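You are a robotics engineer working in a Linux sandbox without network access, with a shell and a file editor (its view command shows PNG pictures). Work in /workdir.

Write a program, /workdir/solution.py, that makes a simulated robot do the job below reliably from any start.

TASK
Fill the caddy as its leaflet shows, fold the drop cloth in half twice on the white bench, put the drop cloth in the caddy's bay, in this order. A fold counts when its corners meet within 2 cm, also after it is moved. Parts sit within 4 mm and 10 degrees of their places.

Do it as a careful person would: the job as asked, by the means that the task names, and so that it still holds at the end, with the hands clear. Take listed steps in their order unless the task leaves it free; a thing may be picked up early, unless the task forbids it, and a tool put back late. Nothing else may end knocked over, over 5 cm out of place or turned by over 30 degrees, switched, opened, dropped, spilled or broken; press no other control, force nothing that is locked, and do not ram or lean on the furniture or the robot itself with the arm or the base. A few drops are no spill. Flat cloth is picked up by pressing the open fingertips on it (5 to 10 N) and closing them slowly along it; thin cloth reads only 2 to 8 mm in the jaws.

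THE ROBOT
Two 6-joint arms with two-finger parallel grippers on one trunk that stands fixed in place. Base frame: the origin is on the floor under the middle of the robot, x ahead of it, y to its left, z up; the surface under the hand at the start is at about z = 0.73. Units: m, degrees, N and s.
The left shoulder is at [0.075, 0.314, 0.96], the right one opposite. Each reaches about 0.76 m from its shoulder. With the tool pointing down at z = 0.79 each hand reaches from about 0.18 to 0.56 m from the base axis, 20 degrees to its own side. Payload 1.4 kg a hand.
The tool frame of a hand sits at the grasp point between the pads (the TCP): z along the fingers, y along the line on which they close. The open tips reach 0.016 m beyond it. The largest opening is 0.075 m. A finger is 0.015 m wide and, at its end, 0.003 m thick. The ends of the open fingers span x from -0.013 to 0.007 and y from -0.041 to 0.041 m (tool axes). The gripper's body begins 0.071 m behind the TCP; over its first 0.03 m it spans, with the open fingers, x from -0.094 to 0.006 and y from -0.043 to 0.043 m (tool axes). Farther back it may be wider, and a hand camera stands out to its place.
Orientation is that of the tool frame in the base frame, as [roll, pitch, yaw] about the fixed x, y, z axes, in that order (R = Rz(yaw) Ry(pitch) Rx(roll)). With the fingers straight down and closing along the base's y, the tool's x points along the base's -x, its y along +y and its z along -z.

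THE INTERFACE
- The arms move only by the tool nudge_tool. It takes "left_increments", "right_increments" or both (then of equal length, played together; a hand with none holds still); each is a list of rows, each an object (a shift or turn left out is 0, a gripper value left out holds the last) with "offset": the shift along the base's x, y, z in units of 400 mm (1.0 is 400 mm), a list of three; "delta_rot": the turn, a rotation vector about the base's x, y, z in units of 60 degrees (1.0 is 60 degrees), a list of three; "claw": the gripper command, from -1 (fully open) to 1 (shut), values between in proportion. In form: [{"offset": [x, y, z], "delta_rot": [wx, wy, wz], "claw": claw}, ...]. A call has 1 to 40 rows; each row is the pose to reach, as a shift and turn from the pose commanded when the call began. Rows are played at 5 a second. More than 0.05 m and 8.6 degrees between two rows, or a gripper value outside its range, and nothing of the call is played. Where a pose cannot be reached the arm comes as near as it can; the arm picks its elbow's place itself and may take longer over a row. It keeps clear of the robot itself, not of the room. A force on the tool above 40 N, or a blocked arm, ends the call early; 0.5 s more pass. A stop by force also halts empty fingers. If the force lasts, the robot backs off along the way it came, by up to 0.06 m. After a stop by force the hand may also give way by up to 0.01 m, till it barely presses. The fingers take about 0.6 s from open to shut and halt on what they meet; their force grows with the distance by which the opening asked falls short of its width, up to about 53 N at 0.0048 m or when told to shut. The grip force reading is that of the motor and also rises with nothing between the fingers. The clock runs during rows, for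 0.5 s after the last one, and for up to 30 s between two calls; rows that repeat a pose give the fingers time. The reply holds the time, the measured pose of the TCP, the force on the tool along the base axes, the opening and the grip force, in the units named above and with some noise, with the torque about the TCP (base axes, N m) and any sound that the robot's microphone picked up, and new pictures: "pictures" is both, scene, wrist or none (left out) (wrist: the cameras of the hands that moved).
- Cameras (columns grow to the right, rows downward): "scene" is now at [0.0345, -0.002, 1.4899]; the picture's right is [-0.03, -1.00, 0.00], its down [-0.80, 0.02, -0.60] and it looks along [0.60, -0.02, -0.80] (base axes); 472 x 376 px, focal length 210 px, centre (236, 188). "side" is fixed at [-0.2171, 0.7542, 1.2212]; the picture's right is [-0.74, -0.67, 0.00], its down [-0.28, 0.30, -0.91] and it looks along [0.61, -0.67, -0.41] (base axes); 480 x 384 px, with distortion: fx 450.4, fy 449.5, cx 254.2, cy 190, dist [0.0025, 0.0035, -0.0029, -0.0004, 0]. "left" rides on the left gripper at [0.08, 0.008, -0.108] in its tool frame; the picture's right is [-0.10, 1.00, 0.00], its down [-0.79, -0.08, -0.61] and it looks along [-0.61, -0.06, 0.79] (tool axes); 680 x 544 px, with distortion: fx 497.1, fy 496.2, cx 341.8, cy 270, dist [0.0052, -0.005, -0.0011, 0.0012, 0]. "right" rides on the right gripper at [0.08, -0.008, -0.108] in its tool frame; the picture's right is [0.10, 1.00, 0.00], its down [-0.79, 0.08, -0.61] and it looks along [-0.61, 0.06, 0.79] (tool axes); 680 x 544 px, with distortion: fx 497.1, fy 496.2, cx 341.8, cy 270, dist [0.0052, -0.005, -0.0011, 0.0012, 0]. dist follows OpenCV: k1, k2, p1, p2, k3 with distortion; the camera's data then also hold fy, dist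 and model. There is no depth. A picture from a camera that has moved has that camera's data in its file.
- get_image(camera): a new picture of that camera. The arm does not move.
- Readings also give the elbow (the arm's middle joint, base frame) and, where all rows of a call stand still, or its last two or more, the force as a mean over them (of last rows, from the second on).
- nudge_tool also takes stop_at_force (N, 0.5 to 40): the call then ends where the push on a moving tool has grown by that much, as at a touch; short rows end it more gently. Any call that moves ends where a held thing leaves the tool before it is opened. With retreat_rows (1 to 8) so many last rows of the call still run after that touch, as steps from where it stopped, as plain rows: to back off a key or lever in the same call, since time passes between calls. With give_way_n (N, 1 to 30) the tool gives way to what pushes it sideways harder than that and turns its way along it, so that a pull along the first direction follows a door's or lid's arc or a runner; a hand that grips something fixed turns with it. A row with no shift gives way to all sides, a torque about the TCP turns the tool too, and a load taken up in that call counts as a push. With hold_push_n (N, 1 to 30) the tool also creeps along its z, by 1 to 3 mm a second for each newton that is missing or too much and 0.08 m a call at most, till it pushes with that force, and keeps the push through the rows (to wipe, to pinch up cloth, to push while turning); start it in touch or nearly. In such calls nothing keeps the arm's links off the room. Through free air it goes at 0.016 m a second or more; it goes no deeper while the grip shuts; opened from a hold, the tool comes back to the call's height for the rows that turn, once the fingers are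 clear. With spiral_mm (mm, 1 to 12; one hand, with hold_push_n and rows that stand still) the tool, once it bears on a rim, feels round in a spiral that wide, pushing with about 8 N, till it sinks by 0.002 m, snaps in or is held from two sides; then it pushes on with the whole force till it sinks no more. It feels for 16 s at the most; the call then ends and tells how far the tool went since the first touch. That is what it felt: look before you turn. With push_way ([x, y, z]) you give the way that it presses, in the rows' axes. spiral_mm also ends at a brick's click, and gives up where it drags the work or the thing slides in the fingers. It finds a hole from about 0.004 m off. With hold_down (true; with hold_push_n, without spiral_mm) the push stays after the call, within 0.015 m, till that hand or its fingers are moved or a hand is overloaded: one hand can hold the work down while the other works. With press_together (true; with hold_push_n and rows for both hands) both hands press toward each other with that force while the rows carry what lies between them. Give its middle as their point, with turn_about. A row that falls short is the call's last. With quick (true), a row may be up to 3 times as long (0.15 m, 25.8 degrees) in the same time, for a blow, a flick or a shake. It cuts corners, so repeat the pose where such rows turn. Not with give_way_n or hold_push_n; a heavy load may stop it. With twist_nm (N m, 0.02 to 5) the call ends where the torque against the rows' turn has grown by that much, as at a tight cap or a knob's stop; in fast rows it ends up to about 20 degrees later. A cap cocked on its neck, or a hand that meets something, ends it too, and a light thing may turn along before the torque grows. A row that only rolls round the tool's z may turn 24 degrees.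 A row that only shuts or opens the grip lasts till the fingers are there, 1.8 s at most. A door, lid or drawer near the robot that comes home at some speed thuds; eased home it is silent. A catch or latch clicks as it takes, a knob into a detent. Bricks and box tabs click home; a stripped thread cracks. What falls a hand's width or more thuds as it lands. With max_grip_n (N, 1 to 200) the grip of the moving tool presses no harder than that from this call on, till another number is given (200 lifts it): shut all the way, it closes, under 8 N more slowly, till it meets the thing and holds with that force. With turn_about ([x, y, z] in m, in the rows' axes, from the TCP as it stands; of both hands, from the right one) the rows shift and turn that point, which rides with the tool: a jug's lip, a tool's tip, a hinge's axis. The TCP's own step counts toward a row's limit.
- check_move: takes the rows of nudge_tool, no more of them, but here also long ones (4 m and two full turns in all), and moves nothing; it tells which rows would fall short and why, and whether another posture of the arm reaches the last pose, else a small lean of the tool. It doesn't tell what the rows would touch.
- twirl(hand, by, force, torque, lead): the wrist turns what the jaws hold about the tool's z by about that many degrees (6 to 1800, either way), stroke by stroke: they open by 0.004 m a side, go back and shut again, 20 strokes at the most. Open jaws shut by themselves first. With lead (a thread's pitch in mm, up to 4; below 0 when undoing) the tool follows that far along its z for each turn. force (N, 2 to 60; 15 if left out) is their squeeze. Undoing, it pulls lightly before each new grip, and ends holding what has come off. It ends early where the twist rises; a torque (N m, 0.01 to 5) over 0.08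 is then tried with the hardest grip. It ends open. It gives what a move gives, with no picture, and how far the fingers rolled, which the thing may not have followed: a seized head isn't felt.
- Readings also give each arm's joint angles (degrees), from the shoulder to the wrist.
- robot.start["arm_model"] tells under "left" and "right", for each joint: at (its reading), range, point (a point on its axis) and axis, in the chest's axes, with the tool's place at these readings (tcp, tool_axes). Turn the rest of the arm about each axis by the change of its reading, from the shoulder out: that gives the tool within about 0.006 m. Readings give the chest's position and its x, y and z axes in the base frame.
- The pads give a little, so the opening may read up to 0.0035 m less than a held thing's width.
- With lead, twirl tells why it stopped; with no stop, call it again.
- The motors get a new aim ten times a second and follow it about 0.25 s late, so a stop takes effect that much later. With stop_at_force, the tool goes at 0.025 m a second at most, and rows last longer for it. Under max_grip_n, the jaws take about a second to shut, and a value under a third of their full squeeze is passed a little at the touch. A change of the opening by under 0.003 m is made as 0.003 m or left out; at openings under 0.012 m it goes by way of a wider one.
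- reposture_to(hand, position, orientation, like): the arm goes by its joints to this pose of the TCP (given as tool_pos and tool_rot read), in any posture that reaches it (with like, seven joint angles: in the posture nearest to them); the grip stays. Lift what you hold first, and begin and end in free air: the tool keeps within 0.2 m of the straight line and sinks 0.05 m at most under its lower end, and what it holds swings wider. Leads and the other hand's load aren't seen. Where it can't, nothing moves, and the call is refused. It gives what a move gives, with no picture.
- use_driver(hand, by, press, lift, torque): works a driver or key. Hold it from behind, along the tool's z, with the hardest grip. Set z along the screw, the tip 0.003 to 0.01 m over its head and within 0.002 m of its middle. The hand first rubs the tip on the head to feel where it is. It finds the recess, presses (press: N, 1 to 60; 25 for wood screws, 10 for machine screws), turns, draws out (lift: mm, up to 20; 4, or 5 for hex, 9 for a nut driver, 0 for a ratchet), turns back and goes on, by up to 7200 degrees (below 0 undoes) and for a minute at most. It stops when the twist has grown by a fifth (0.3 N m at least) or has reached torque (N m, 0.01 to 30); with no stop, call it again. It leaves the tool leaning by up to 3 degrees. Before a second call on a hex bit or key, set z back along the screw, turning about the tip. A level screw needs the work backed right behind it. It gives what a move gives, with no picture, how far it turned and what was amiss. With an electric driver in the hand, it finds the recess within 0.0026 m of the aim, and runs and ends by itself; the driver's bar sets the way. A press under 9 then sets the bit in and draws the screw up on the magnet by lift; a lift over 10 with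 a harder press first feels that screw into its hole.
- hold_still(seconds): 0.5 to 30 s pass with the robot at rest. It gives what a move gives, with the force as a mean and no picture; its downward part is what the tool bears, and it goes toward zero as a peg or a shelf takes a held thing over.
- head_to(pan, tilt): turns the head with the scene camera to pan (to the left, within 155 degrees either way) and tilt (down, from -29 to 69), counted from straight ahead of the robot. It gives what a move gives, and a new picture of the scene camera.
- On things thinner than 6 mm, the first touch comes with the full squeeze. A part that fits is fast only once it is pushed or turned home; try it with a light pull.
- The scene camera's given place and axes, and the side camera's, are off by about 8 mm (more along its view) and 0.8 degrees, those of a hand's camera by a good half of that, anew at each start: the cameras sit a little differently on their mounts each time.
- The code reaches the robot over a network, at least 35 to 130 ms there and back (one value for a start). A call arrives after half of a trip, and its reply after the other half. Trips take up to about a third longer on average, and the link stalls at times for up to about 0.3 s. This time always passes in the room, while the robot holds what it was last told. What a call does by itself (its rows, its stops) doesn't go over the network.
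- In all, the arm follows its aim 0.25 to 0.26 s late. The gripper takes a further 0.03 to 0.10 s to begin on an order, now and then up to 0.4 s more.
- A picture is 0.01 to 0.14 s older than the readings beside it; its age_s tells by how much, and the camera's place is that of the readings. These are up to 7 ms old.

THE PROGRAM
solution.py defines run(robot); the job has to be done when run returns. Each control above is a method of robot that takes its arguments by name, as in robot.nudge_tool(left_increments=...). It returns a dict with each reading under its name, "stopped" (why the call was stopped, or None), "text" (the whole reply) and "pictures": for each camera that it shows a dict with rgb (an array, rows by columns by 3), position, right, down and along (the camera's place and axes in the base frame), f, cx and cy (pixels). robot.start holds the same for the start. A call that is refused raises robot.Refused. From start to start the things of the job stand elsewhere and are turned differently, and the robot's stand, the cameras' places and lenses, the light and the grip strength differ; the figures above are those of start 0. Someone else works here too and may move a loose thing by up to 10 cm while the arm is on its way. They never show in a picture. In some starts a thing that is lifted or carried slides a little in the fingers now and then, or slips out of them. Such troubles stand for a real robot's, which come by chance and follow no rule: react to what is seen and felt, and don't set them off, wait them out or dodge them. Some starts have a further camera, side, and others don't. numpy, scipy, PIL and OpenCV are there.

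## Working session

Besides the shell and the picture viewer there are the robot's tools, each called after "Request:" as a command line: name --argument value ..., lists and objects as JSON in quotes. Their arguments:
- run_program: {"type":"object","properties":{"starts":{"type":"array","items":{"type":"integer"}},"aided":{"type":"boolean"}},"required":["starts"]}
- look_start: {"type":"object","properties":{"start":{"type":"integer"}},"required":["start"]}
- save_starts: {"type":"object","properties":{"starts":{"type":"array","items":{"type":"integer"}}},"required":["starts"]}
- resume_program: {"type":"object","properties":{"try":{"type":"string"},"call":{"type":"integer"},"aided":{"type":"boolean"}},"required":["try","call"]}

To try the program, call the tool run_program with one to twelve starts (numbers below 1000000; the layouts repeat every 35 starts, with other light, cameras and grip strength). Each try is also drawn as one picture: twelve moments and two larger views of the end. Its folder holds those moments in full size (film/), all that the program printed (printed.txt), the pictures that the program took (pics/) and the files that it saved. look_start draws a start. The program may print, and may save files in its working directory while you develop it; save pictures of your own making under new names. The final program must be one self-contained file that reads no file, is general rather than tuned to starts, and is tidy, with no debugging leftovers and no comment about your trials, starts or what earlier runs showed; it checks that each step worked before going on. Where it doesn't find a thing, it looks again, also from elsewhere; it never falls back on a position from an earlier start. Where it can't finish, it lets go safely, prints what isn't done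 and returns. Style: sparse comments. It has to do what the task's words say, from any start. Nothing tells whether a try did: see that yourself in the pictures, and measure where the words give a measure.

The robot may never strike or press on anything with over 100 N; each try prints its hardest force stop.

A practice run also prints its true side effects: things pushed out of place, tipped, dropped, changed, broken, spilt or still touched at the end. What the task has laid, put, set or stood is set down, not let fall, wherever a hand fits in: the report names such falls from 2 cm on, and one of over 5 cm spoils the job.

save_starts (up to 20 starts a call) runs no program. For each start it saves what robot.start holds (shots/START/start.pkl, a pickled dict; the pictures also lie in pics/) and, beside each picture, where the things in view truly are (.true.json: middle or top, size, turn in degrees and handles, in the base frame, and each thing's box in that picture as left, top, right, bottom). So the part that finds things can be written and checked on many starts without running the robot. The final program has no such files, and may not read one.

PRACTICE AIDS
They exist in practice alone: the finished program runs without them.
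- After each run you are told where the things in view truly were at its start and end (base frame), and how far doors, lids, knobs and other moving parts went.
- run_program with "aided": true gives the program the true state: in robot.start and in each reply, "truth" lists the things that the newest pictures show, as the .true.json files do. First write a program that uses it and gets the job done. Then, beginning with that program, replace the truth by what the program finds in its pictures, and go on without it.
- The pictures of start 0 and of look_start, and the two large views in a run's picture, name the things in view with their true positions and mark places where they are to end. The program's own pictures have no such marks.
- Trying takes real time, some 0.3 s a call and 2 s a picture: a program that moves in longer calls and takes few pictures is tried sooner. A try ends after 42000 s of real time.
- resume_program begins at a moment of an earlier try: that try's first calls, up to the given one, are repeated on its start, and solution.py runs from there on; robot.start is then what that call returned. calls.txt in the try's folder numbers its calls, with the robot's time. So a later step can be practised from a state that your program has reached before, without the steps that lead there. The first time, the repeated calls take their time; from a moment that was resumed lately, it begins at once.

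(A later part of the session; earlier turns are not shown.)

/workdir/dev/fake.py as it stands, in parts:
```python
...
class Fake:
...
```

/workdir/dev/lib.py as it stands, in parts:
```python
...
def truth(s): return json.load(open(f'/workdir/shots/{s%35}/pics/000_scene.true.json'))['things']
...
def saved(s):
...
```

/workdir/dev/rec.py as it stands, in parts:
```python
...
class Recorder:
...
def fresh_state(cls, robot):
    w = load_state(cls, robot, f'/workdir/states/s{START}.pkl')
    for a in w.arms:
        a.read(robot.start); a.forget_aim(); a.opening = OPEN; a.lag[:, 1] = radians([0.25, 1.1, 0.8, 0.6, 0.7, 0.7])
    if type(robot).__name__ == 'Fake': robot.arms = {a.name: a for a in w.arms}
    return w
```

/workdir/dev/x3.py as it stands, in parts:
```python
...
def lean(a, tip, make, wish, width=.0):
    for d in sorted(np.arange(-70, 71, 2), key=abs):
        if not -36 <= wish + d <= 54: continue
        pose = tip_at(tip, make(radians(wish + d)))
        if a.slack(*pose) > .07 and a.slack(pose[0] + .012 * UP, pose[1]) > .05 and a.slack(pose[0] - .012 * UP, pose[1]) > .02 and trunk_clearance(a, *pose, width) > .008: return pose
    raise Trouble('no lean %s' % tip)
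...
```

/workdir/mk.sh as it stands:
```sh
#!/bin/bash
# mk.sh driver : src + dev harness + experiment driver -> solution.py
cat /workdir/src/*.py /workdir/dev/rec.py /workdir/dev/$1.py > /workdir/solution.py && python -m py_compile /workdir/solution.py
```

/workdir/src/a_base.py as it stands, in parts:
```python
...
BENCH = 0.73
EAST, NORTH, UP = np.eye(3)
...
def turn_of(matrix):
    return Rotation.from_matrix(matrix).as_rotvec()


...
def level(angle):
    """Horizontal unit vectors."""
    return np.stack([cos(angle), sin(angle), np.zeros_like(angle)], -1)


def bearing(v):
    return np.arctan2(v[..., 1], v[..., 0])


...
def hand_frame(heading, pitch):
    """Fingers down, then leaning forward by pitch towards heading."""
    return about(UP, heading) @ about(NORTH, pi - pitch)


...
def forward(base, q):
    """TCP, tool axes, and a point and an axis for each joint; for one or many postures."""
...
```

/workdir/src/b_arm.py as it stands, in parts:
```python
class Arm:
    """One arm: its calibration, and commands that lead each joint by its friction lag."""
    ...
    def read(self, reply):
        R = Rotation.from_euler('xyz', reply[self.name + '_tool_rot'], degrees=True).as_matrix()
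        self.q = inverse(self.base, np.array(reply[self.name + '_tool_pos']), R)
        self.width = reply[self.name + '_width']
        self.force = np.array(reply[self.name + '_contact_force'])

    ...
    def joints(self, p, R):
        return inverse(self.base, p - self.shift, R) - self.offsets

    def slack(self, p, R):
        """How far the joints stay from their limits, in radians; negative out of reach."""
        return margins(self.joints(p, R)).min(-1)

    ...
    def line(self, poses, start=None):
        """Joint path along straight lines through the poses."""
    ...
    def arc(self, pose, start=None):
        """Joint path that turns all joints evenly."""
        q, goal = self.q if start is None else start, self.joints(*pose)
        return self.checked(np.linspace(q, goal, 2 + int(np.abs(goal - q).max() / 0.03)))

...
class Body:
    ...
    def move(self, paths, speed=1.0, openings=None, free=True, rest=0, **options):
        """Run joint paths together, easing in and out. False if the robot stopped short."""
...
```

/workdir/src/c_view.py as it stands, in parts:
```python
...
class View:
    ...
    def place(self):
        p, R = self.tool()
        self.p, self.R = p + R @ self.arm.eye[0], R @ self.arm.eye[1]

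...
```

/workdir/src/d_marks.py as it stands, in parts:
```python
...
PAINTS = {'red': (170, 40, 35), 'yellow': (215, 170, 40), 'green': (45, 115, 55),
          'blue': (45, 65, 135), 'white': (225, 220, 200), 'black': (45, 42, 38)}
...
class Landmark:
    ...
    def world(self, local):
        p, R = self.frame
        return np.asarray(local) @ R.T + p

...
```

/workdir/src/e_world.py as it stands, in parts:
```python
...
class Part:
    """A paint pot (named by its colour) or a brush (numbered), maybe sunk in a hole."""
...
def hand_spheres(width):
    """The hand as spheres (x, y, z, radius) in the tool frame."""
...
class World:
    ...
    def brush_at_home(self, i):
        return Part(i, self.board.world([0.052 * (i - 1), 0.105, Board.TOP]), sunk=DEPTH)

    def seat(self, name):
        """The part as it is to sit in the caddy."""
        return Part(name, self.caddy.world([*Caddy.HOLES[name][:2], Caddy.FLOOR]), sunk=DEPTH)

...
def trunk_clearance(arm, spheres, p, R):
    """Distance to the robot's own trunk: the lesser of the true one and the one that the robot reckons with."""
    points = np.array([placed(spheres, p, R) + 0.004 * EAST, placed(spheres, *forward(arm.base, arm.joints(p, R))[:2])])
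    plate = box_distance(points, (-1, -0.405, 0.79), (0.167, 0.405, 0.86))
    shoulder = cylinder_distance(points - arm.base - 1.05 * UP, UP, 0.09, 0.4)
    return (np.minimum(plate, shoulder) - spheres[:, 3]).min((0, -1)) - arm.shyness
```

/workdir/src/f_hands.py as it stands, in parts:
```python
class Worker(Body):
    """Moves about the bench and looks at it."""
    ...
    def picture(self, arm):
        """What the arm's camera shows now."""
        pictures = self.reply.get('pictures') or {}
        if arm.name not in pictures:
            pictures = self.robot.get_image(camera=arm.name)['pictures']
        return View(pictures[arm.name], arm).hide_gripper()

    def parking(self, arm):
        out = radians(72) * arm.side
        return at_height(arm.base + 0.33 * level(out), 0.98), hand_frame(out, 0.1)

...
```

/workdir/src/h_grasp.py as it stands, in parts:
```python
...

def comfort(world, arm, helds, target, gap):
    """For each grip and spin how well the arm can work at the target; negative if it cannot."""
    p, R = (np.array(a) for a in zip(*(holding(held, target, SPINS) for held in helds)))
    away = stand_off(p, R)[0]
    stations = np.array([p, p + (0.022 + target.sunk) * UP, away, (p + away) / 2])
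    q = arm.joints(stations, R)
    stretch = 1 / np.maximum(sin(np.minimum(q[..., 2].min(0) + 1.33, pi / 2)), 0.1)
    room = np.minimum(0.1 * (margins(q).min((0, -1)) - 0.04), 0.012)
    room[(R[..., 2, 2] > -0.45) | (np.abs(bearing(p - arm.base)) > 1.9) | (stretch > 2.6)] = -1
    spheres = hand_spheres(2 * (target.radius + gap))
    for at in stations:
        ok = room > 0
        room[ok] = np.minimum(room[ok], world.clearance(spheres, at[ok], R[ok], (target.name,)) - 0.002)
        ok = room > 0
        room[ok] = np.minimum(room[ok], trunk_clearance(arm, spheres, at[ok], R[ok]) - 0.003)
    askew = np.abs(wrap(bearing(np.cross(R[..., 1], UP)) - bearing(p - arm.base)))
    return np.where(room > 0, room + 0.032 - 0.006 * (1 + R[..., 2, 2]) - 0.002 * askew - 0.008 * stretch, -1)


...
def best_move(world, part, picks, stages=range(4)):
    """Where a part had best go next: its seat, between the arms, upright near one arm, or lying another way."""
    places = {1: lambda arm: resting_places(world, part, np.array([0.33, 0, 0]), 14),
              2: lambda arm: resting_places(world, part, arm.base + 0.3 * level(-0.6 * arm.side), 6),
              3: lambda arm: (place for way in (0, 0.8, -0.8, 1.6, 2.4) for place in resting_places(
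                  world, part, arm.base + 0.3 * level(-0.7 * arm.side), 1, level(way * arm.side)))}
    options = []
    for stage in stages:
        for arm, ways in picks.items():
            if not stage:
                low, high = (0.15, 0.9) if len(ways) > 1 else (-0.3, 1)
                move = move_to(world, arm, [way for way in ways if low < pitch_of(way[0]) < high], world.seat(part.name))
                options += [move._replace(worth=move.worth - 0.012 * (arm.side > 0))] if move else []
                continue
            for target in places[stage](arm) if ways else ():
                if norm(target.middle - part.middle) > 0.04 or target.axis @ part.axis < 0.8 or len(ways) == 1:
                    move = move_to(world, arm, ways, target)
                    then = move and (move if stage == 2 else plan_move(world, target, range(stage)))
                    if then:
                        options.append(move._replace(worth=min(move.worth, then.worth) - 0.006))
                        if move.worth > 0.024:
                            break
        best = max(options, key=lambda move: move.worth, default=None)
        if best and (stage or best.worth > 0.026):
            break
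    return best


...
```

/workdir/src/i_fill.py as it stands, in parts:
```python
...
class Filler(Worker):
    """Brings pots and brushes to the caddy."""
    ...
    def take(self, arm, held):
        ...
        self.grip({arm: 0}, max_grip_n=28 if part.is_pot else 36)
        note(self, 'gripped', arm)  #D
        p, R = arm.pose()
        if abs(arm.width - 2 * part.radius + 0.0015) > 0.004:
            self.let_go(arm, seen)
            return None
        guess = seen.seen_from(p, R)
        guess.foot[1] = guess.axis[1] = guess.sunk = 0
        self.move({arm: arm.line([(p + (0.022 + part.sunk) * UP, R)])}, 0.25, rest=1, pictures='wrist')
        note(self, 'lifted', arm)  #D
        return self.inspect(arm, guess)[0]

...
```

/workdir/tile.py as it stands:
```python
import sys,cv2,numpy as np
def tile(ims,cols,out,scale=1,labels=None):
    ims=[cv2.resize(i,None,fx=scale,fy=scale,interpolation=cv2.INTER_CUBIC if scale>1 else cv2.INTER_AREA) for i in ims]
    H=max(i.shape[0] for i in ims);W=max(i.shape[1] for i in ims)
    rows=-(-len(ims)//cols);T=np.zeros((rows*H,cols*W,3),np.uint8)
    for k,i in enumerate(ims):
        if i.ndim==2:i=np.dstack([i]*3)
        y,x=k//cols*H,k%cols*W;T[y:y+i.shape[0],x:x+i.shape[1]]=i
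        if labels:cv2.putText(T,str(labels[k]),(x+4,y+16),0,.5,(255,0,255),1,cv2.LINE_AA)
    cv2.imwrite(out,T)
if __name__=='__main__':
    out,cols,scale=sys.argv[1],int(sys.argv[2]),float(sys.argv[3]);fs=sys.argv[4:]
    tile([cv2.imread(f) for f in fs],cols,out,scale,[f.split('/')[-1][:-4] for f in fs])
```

```bash
cd /workdir; python - <<'E'
import re
p='src/h_grasp.py';s=open(p).read()
s=s.replace("world, part, arm.base + 0.3 * level(-0.7 * arm.side), 1, level(way * arm.side)))}","world, part, arm.base + 0.35 * level(-0.7 * arm.side), 3, level(way * arm.side)))}")
s=s.replace('''def comfort(world''','''def lifted(p, R, sunk):
    """Where the hand takes a part first: straight out of a hole, and out from under the trunk."""
    return p + (0.022 + sunk) * UP + (not sunk) * 0.03 * np.maximum(-R[..., :1, 2], 0) * EAST, R


def comfort(world''')
s=s.replace("stations = np.array([p, p + (0.022 + target.sunk) * UP, away, (p + away) / 2])","stations = np.array([p, lifted(p, R, target.sunk)[0], away, (p + away) / 2])")
open(p,'w').write(s)
p='src/i_fill.py';s=open(p).read()
s=s.replace("arm.line([(p + (0.022 + part.sunk) * UP, R)])}, 0.25","arm.line([lifted(p, R, part.sunk)])}, 0.25")
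open(p,'w').write(s)
E
OMP_NUM_THREADS=1 python dev/t_plan.py 0 1 2 3 4 5 & OMP_NUM_THREADS=1 python dev/t_plan.py 6 7 9 12 13 16; wait
```

```text
0 23s red l53b r30.30|yel l25b r25.31|gre l55b r25.31|blu l25b r30.31|whi l30b r25.31|bla l25b r25.31|0 l30b r25.35|1 l30b r30.34|2 l30b r30.34
6 27s red l25C r40.29|yel r50.26|gre l50C r25.30|blu l25C r35.31|whi l30C r25.31|bla r50.30|0 l25b r35.34|1 l30b r30.34|2 l30b r30.34
7 14s red r45.27|yel l30b r25.30|gre l30b r25.31|blu l25b r25.30|whi l30b r25.30|bla r30.29|0 l30b r25.34|1 l30b r30.33|2 l30b r25.33
1 25s red r35.27|yel l113L l60b r35.29|gre r25.30|blu l25C r25.24|whi l-50b r25.29|bla l25C r25.31|0 l40b r25.35|1 l40b r25.34|2 r50.31
9 15s red l25C r25.32|yel l30C r25.32|gre l25C r25.31|blu r30.30|whi l30C r25.31|bla l25C r20.31|0 l35b r25.35|1 l35b r30.34|2 l35b r25.34
2 22s red X|yel l25C r25.32|gre l-52C r25.32|blu r40.29|whi l30C r25.31|bla l30C r25.32|red l120L l53C r25.32|0 l35b r25.35|1 l35b r30.34|2 l35b r30.34
12 15s red l25C r25.32|yel r40.29|gre r30.31|blu l30C r25.31|whi l25C r25.31|bla l20C r25.31|0 l35b r25.35|1 l35b r25.34|2 l35b r30.33
3 19s red l25C r35.31|yel l45C r35.31|gre l30C r35.31|blu r45.29|whi l45C r45.30|bla l25C r50.30|0 l25b r40.34|1 l25b r50.26|2 r50.22
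13 19s red l25b r25.30|yel l25b r25.30|gre l30b r25.30|blu l30b r25.31|whi l25b r25.32|bla l25b r25.31|0 l25b r25.35|1 l25b r25.35|2 l25b r25.34
16 21s red l30C r35.30|yel l25C r35.30|gre l25C r35.31|blu l40C r45.30|whi r50.29|bla r50.30|0 l25b r40.34|1 l25b r45.25|2 r50.24
4 38s red l25C r25.31|yel l25C r25.31|gre r50.27|blu l-30C r25.32|whi l45C r25.32|bla r-45b r20.30|0 l35b r25.34|1 l35b r25.33|2 l35b r25.32
5 48s red l25b r40.30|yel l25b r30.30|gre l-60L r45.24|blu l25b r40.30|whi r50.29|bla l25b r25.31|0 l30b r25.35|1 l25b r25.34|2 l25b r25.34
```

```bash
cd /workdir
cat > dev/y3.py <<'E'
LIMIT = 420
def true_parts(w, robot):
    for t in robot.truth.values():
        c = t['name'].split()[0]
        if 'pot' in t['name']:
            ax = UP if t['tilt'] < 30 else level(radians(t['yaw'] - 90))
            w.world.parts[c] = Part(c, np.array(t['centre']) - .022 * ax, ax)
    for i in range(3): w.world.parts[i] = w.world.brush_at_home(i)
def probe(w, rng):
    "random poses near the trunk: is the robot willing to go there?"
    out = []
    for a in w.arms:
        for k in range(45):
            for _ in range(3000):
                p = np.array([rng.uniform(.16, .34), a.side * rng.uniform(-.25, .5), rng.uniform(.75, .86)])
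                R = hand_frame(bearing(p - a.base) + rng.uniform(-1.6, 1.6), rng.uniform(-.9, 1.0))
                if a.slack(p, R) > .1 and abs(trunk_clearance(a, hand_spheres(.044), p, R) - .002) < .014: break
            q = a.joints(p, R); p1, R1 = forward(a.base, q)[:2]; p0, R0 = forward(a.base, a.aim)[:2]
            rows = [{'offset': ((x - p0) / .4).tolist(), 'delta_rot': (turn_of(R1 @ R0.T) * 3 / pi).tolist(), 'claw': -.17} for x in (p1 + [.05, 0, 0], p1)]
            out.append((a.name, q, w.robot._r.check_move(**{a.name + '_increments': rows})['text']))
    pickle.dump(out, open('probe.pkl', 'wb'))
ORDER = {0: [0, 'red', 'green'], 1: ['white', 'yellow', 2], 2: ['green', 1, 'blue'], 3: ['blue', 2, 'black'], 4: ['black', 'blue', 1], 5: ['green', 'white', 0],
         6: ['yellow', 'black', 1], 7: ['red', 2, 'white'], 9: [2, 'blue', 'red'], 12: ['green', 0, 'white'], 13: [0, 1, 'black'], 16: ['white', 1, 'red']}
def run(robot):
    robot = robot if type(robot).__name__ == 'Fake' else Recorder(robot); t0 = time.time()
    w = fresh_state(Filler, robot); w.world.arms = w.arms
    try:
        true_parts(w, robot)
        w.move({arm: arm.arc(w.parking(arm)) for arm in w.arms})
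        if START in (7, 12) and type(robot).__name__ != 'Fake': probe(w, np.random.default_rng(START))
        for name in ORDER[START]:
            for k in range(6):
                if w.reply['time'] > 200 and not k: break
                if name in w.world.done or not w.advance(name): break
    except Exception: log(traceback.format_exc()); print('ERR')
    log('real %.0f' % (time.time() - t0), 'sim', w.reply['time'], 'done', w.world.done)
E
cat > dev/dry3.py <<'E'
# dry run of a fill driver with an ideal robot and blind vision: dry3.py driver start...
exec(open('/workdir/dev/lib.py').read());exec(open('/workdir/dev/fake.py').read());exec(open('/workdir/dev/rec.py').read());exec(open(f'/workdir/dev/{sys.argv[1]}.py').read())
Arm.learn=lambda *a:None
def log(*a):
    if os.environ.get('V') or str(a[0])[:4] in ('MOVE','TRY','Trac','real','NOPL'):print(*a)
def note(*a):pass
Fake.floor=lambda *a:0
def pic(self,arm):
    v=copy(V0);v.arm=arm;v.q=arm.q;v.play=np.zeros(6);v.width=arm.width;v.place();return v
V0=saved(3)[1][0];Worker.picture=pic
def find_seat(n,v,W,h):return W.seat(n)
def find_held(held,p):return copy(held),1
Filler.notice=lambda *a:True
Filler.glance=lambda self,arm:type('T',(),{'view':self.picture(arm)})
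adv=Filler.advance;cur=[0]
def advance(self,n):
    cur[0]=n
    for a in self.arms:a.lag[:]=[0,1e-5]
    return adv(self,n)
Filler.advance=advance;g=Fake.nudge_tool
def nudge(self,**k):
    r=g(self,**k)
    for h in ('left','right'):
        if r[h+'_width']<.004:r[h+'_width']=.028 if cur[0] in PAINTS else .013
    return r
Fake.nudge_tool=nudge
for START in map(int,sys.argv[2:]):
    print('--',START);run(Fake(START))
E
export OMP_NUM_THREADS=1; python dev/dry3.py y3 0 1 2 3 4 5 > /tmp/d1.txt 2>&1 & python dev/dry3.py y3 6 7 9 12 13 16 > /tmp/d2.txt 2>&1; wait; cat /tmp/d1.txt /tmp/d2.txt | cut -c1-170
```

```text
-- 0
MOVE 0 left pitch 30 worth 0.029 [ 0.33   -0.0875  0.73  ] t 4
MOVE 0 right pitch 25 worth 0.035 [ 0.4086 -0.2244  0.736 ] t 29
TRY 0 0 1 r 0.35 aimed [-0.4  0. ] at [-4.5  0.  -7.2] IN lag2 -0.00
MOVE red left pitch 53 worth 0.023 [ 0.33 -0.1   0.73] t 56
MOVE red right pitch 30 worth 0.030 [ 0.567 -0.231  0.736] t 83
TRY red 0 1 r 0.50 aimed [-0.3  0. ] at [-3.3  2.5 -9.7] IN lag2 -0.00
MOVE green left pitch 35 worth 0.024 [ 0.33 -0.1   0.73] t 108
MOVE green right pitch 25 worth 0.030 [ 0.4637 -0.2188  0.736 ] t 133
TRY green 0 1 r 0.40 aimed [-0.3  0. ] at [-1.1  4.2 -8. ] IN lag2 -0.00
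real 10 sim 158.39999999999992 done {0, 'green', 'red'}
-- 1
Traceback (most recent call last):
  File "<string>", line 34, in run
  File "/workdir/dev/dry3.py", line 19, in advance
    return adv(self,n)
  File "/workdir/src/i_fill.py", line 238, in advance
    move = plan_move(world, world.parts[name])
                            ~~~~~~~~~~~^^^^^^
KeyError: 'white'

ERR
real 0 sim 7.800000000000001 done set()
-- 2
MOVE green left pitch -52 worth 0.015 [0.305  0.0375 0.731 ] t 4
MOVE green right pitch 25 worth 0.032 [ 0.4429 -0.4091  0.736 ] t 29
TRY green 0 1 r 0.37 aimed [-0.3  0.1] at [-4.4 -0.1 -7.5] IN lag2 -0.00
MOVE 1 left pitch 35 worth 0.029 [ 0.33   -0.1375  0.73  ] t 58
MOVE 1 right pitch 25 worth 0.035 [ 0.4344 -0.4685  0.736 ] t 83
TRY 1 0 1 r 0.38 aimed [-0.3  0. ] at [-4.3  0.7 -7.7] IN lag2 -0.00
MOVE blue right pitch 35 worth 0.030 [ 0.3619 -0.3257  0.736 ] t 110
TRY blue 0 1 r 0.27 aimed [-0.6  0. ] at [-4.6 -1.2 -6.1] IN lag2 -0.00
real 10 sim 135.39999999999995 done {'green', 1, 'blue'}
-- 3
MOVE blue right pitch 50 worth 0.030 [ 0.621  -0.4149  0.736 ] t 4
TRY blue 0 1 r 0.55 aimed [-0.3  0. ] at [ -3.9  -0.5 -10.6] IN lag2 -0.00
MOVE 2 right pitch 50 worth 0.028 [ 0.6555 -0.2603  0.736 ] t 31
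TRY 2 0 1 r 0.58 aimed [-0.3  0. ] at [ -3.9  -0.1 -11. ] IN lag2 -0.00
MOVE black left pitch 25 worth 0.025 [0.33  0.    0.731] t 54
MOVE black right pitch 45 worth 0.031 [ 0.6359 -0.312   0.736 ] t 77
TRY black 0 1 r 0.56 aimed [-0.3  0. ] at [ -3.9   0.3 -10.7] IN lag2 -0.00
real 9 sim 104.20000000000002 done {'black', 2, 'blue'}
-- 4
MOVE black right pitch -45 worth 0.014 [ 0.2425 -0.175   0.73  ] t 4
MOVE black right pitch 25 worth 0.031 [ 0.3082 -0.2274  0.736 ] t 32
TRY black 0 1 r 0.23 aimed [-0.5  0. ] at [-3.8  3.4 -5.2] IN lag2 -0.00
MOVE blue left pitch -30 worth 0.019 [0.33  0.    0.731] t 53
MOVE blue right pitch 25 worth 0.032 [ 0.4014 -0.1814  0.736 ] t 78
TRY blue 0 1 r 0.33 aimed [-0.4 -0. ] at [-4.6  0.4 -6.9] IN lag2 -0.00
MOVE 1 left pitch 25 worth 0.028 [ 0.28   -0.1375  0.73  ] t 102
MOVE 1 right pitch 25 worth 0.034 [ 0.2712 -0.2746  0.736 ] t 131
TRY 1 0 1 r 0.19 aimed [-0.6 -0. ] at [-2.4  4.8 -4.3] IN lag2 -0.00
real 23 sim 160.00000000000003 done {'black', 1, 'blue'}
-- 5
MOVE green left pitch -67 worth 0.014 [ 0.3939 -0.0778  0.745 ] t 4
MOVE green right pitch 45 worth 0.025 [ 0.5134 -0.2418  0.736 ] t 29
TRY green 0 1 r 0.43 aimed [-0.4  0. ] at [-4.4  0.5 -8.7] IN lag2 -0.00
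MOVE white right pitch 45 worth 0.030 [ 0.5763 -0.2038  0.736 ] t 62
TRY white 0 1 r 0.50 aimed [-0.4  0. ] at [-4.3  0.2 -9.8] IN lag2 -0.00
MOVE 0 left pitch 30 worth 0.029 [ 0.33 -0.05  0.73] t 85
MOVE 0 right pitch 25 worth 0.035 [ 0.4581 -0.2405  0.736 ] t 111
TRY 0 0 1 r 0.38 aimed [-0.3  0. ] at [-4.4  0.4 -7.7] IN lag2 -0.00
real 40 sim 135.99999999999997 done {0, 'green', 'white'}
-- 6
MOVE yellow right pitch 50 worth 0.027 [ 0.539  -0.3526  0.736 ] t 4
TRY yellow 0 1 r 0.44 aimed [-0.4  0. ] at [-2.7 -3.4 -8.8] IN lag2 -0.00
MOVE black right pitch 50 worth 0.030 [ 0.4867 -0.3008  0.736 ] t 32
TRY black 0 1 r 0.40 aimed [-0.6  0. ] at [-4.5  0.1 -8.2] IN lag2 -0.00
MOVE 1 left pitch 25 worth 0.029 [0.33 0.15 0.73] t 55
MOVE 1 right pitch 30 worth 0.035 [ 0.4328 -0.3271  0.736 ] t 78
TRY 1 0 1 r 0.35 aimed [-0.4  0. ] at [-4.5  0.5 -7.2] IN lag2 -0.00
real 3 sim 104.80000000000001 done {'yellow', 'black', 1}
-- 7
MOVE red right pitch 45 worth 0.028 [ 0.3167 -0.2221  0.736 ] t 4
TRY red 0 1 r 0.25 aimed [-0.6  0. ] at [-2.9  3.9 -5.6] IN lag2 -0.00
MOVE 2 left pitch 30 worth 0.028 [ 0.33   -0.1125  0.73  ] t 31
MOVE 2 right pitch 25 worth 0.034 [ 0.245  -0.3768  0.736 ] t 59
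TRY 2 0 1 r 0.20 aimed [-0.5  0. ] at [-3.4 -3.6 -4.6] IN lag2 -0.00
MOVE white left pitch 25 worth 0.024 [ 0.33  -0.125  0.73 ] t 89
MOVE white right pitch 20 worth 0.030 [ 0.2622 -0.2715  0.736 ] t 114
TRY white 0 1 r 0.20 aimed [-0.5  0. ] at [-2.4  4.4 -4.5] IN lag2 -0.00
real 5 sim 142.0 done {'white', 2, 'red'}
-- 9
MOVE 2 left pitch 40 worth 0.028 [ 0.33  -0.175  0.73 ] t 4
MOVE 2 right pitch 25 worth 0.035 [ 0.3185 -0.3894  0.736 ] t 28
TRY 2 0 1 r 0.26 aimed [-0.5  0. ] at [-4.5  1.2 -5.8] IN lag2 -0.00
MOVE blue right pitch 30 worth 0.030 [ 0.3214 -0.231   0.736 ] t 56
TRY blue 0 1 r 0.26 aimed [-0.5  0. ] at [-3.9  2.7 -5.7] IN lag2 -0.00
MOVE red left pitch 25 worth 0.026 [0.33  0.    0.731] t 79
MOVE red right pitch 25 worth 0.032 [ 0.3734 -0.2281  0.736 ] t 101
TRY red 0 1 r 0.31 aimed [-0.4  0. ] at [-4.5  0.2 -6.6] IN lag2 -0.00
real 4 sim 125.4 done {2, 'blue', 'red'}
-- 12
MOVE green right pitch 30 worth 0.031 [ 0.3608 -0.3623  0.736 ] t 4
TRY green 0 1 r 0.30 aimed [-0.5 -0. ] at [-4.5  0.3 -6.5] IN lag2 -0.00
MOVE 0 left pitch 30 worth 0.029 [ 0.33 -0.15  0.73] t 30
MOVE 0 right pitch 25 worth 0.035 [ 0.3688 -0.417   0.736 ] t 56
TRY 0 0 1 r 0.32 aimed [-0.4  0. ] at [-4.4  0.1 -6.8] IN lag2 -0.00
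MOVE white left pitch 25 worth 0.025 [0.33  0.    0.731] t 82
MOVE white right pitch 25 worth 0.031 [ 0.3129 -0.3065  0.736 ] t 106
TRY white 0 1 r 0.25 aimed [-0.5  0. ] at [-3.6 -3.1 -5.5] IN lag2 -0.00
real 4 sim 133.19999999999996 done {0, 'white', 'green'}
-- 13
MOVE 0 left pitch 25 worth 0.029 [ 0.33   -0.0375  0.73  ] t 4
MOVE 0 right pitch 25 worth 0.035 [ 0.3682 -0.1933  0.736 ] t 29
TRY 0 0 1 r 0.31 aimed [-0.4  0. ] at [-4.7  0.5 -6.5] IN lag2 -0.00
MOVE 1 left pitch 25 worth 0.029 [ 0.33   -0.0375  0.73  ] t 56
MOVE 1 right pitch 25 worth 0.035 [ 0.3632 -0.1556  0.736 ] t 85
TRY 1 0 1 r 0.32 aimed [-0.4  0. ] at [-4.6 -0.9 -6.6] IN lag2 -0.00
MOVE black left pitch 25 worth 0.026 [ 0.33 -0.05  0.73] t 112
MOVE black right pitch 25 worth 0.032 [ 0.4133 -0.1227  0.736 ] t 139
TRY black 0 1 r 0.37 aimed [-0.4  0. ] at [-4.4  0.7 -7.6] IN lag2 -0.00
real 7 sim 165.79999999999998 done {0, 1, 'black'}
-- 16
MOVE white right pitch 50 worth 0.029 [ 0.6514 -0.4394  0.736 ] t 4
TRY white 0 1 r 0.60 aimed [-0.3  0.1] at [ -3.8   0.2 -11.3] IN lag2 -0.00
MOVE 1 left pitch 40 worth 0.027 [ 0.33   -0.1875  0.73  ] t 31
MOVE 1 right pitch 40 worth 0.033 [ 0.6445 -0.3304  0.736 ] t 56
TRY 1 0 1 r 0.58 aimed [-0.2  0. ] at [ -3.8   0.3 -10.9] IN lag2 -0.00
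MOVE red left pitch 30 worth 0.025 [0.33  0.    0.731] t 84
MOVE red right pitch 40 worth 0.031 [ 0.591  -0.4814  0.736 ] t 108
TRY red 0 1 r 0.55 aimed [-0.3  0. ] at [ -3.8  -0.1 -10.5] IN lag2 -0.00
real 10 sim 135.39999999999998 done {'white', 'red', 1}
```

```bash
cd /workdir; python - <<'E'
p='dev/y3.py';s=open(p).read()
s=s.replace("        true_parts(w, robot)\n","        true_parts(w, robot)\n        if START == 1: w.world.parts['white'] = Part('white', [.173, .31, BENCH])\n")
open(p,'w').write(s)
E
OMP_NUM_THREADS=1 python dev/dry3.py y3 1 | cut -c1-170; ./mk.sh y3
```

```text
-- 1
NOPLAN white
MOVE yellow left pitch 105 worth 0.013 [0.3124 0.1962 0.757 ] t 4
MOVE yellow left pitch 60 worth 0.019 [0.38   0.2125 0.742 ] t 28
MOVE yellow right pitch 35 worth 0.029 [ 0.2823 -0.3973  0.736 ] t 53
TRY yellow 0 1 r 0.22 aimed [-0.6  0. ] at [-2.6  4.2 -5.1] IN lag2 -0.00
MOVE 2 right pitch 50 worth 0.031 [ 0.2367 -0.5124  0.736 ] t 84
TRY 2 0 2 r 0.25 aimed [0. 0.] at [-2.8  3.1 -5.4] IN lag2 -0.00
real 10 sim 111.60000000000001 done {2, 'yellow'}
```

```bash
cd /workdir; sed -i "s/1: \['white', 'yellow', 2\]/1: ['black', 'red', 'white']/" dev/y3.py; ./mk.sh y3
```

```text
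(no output)
```

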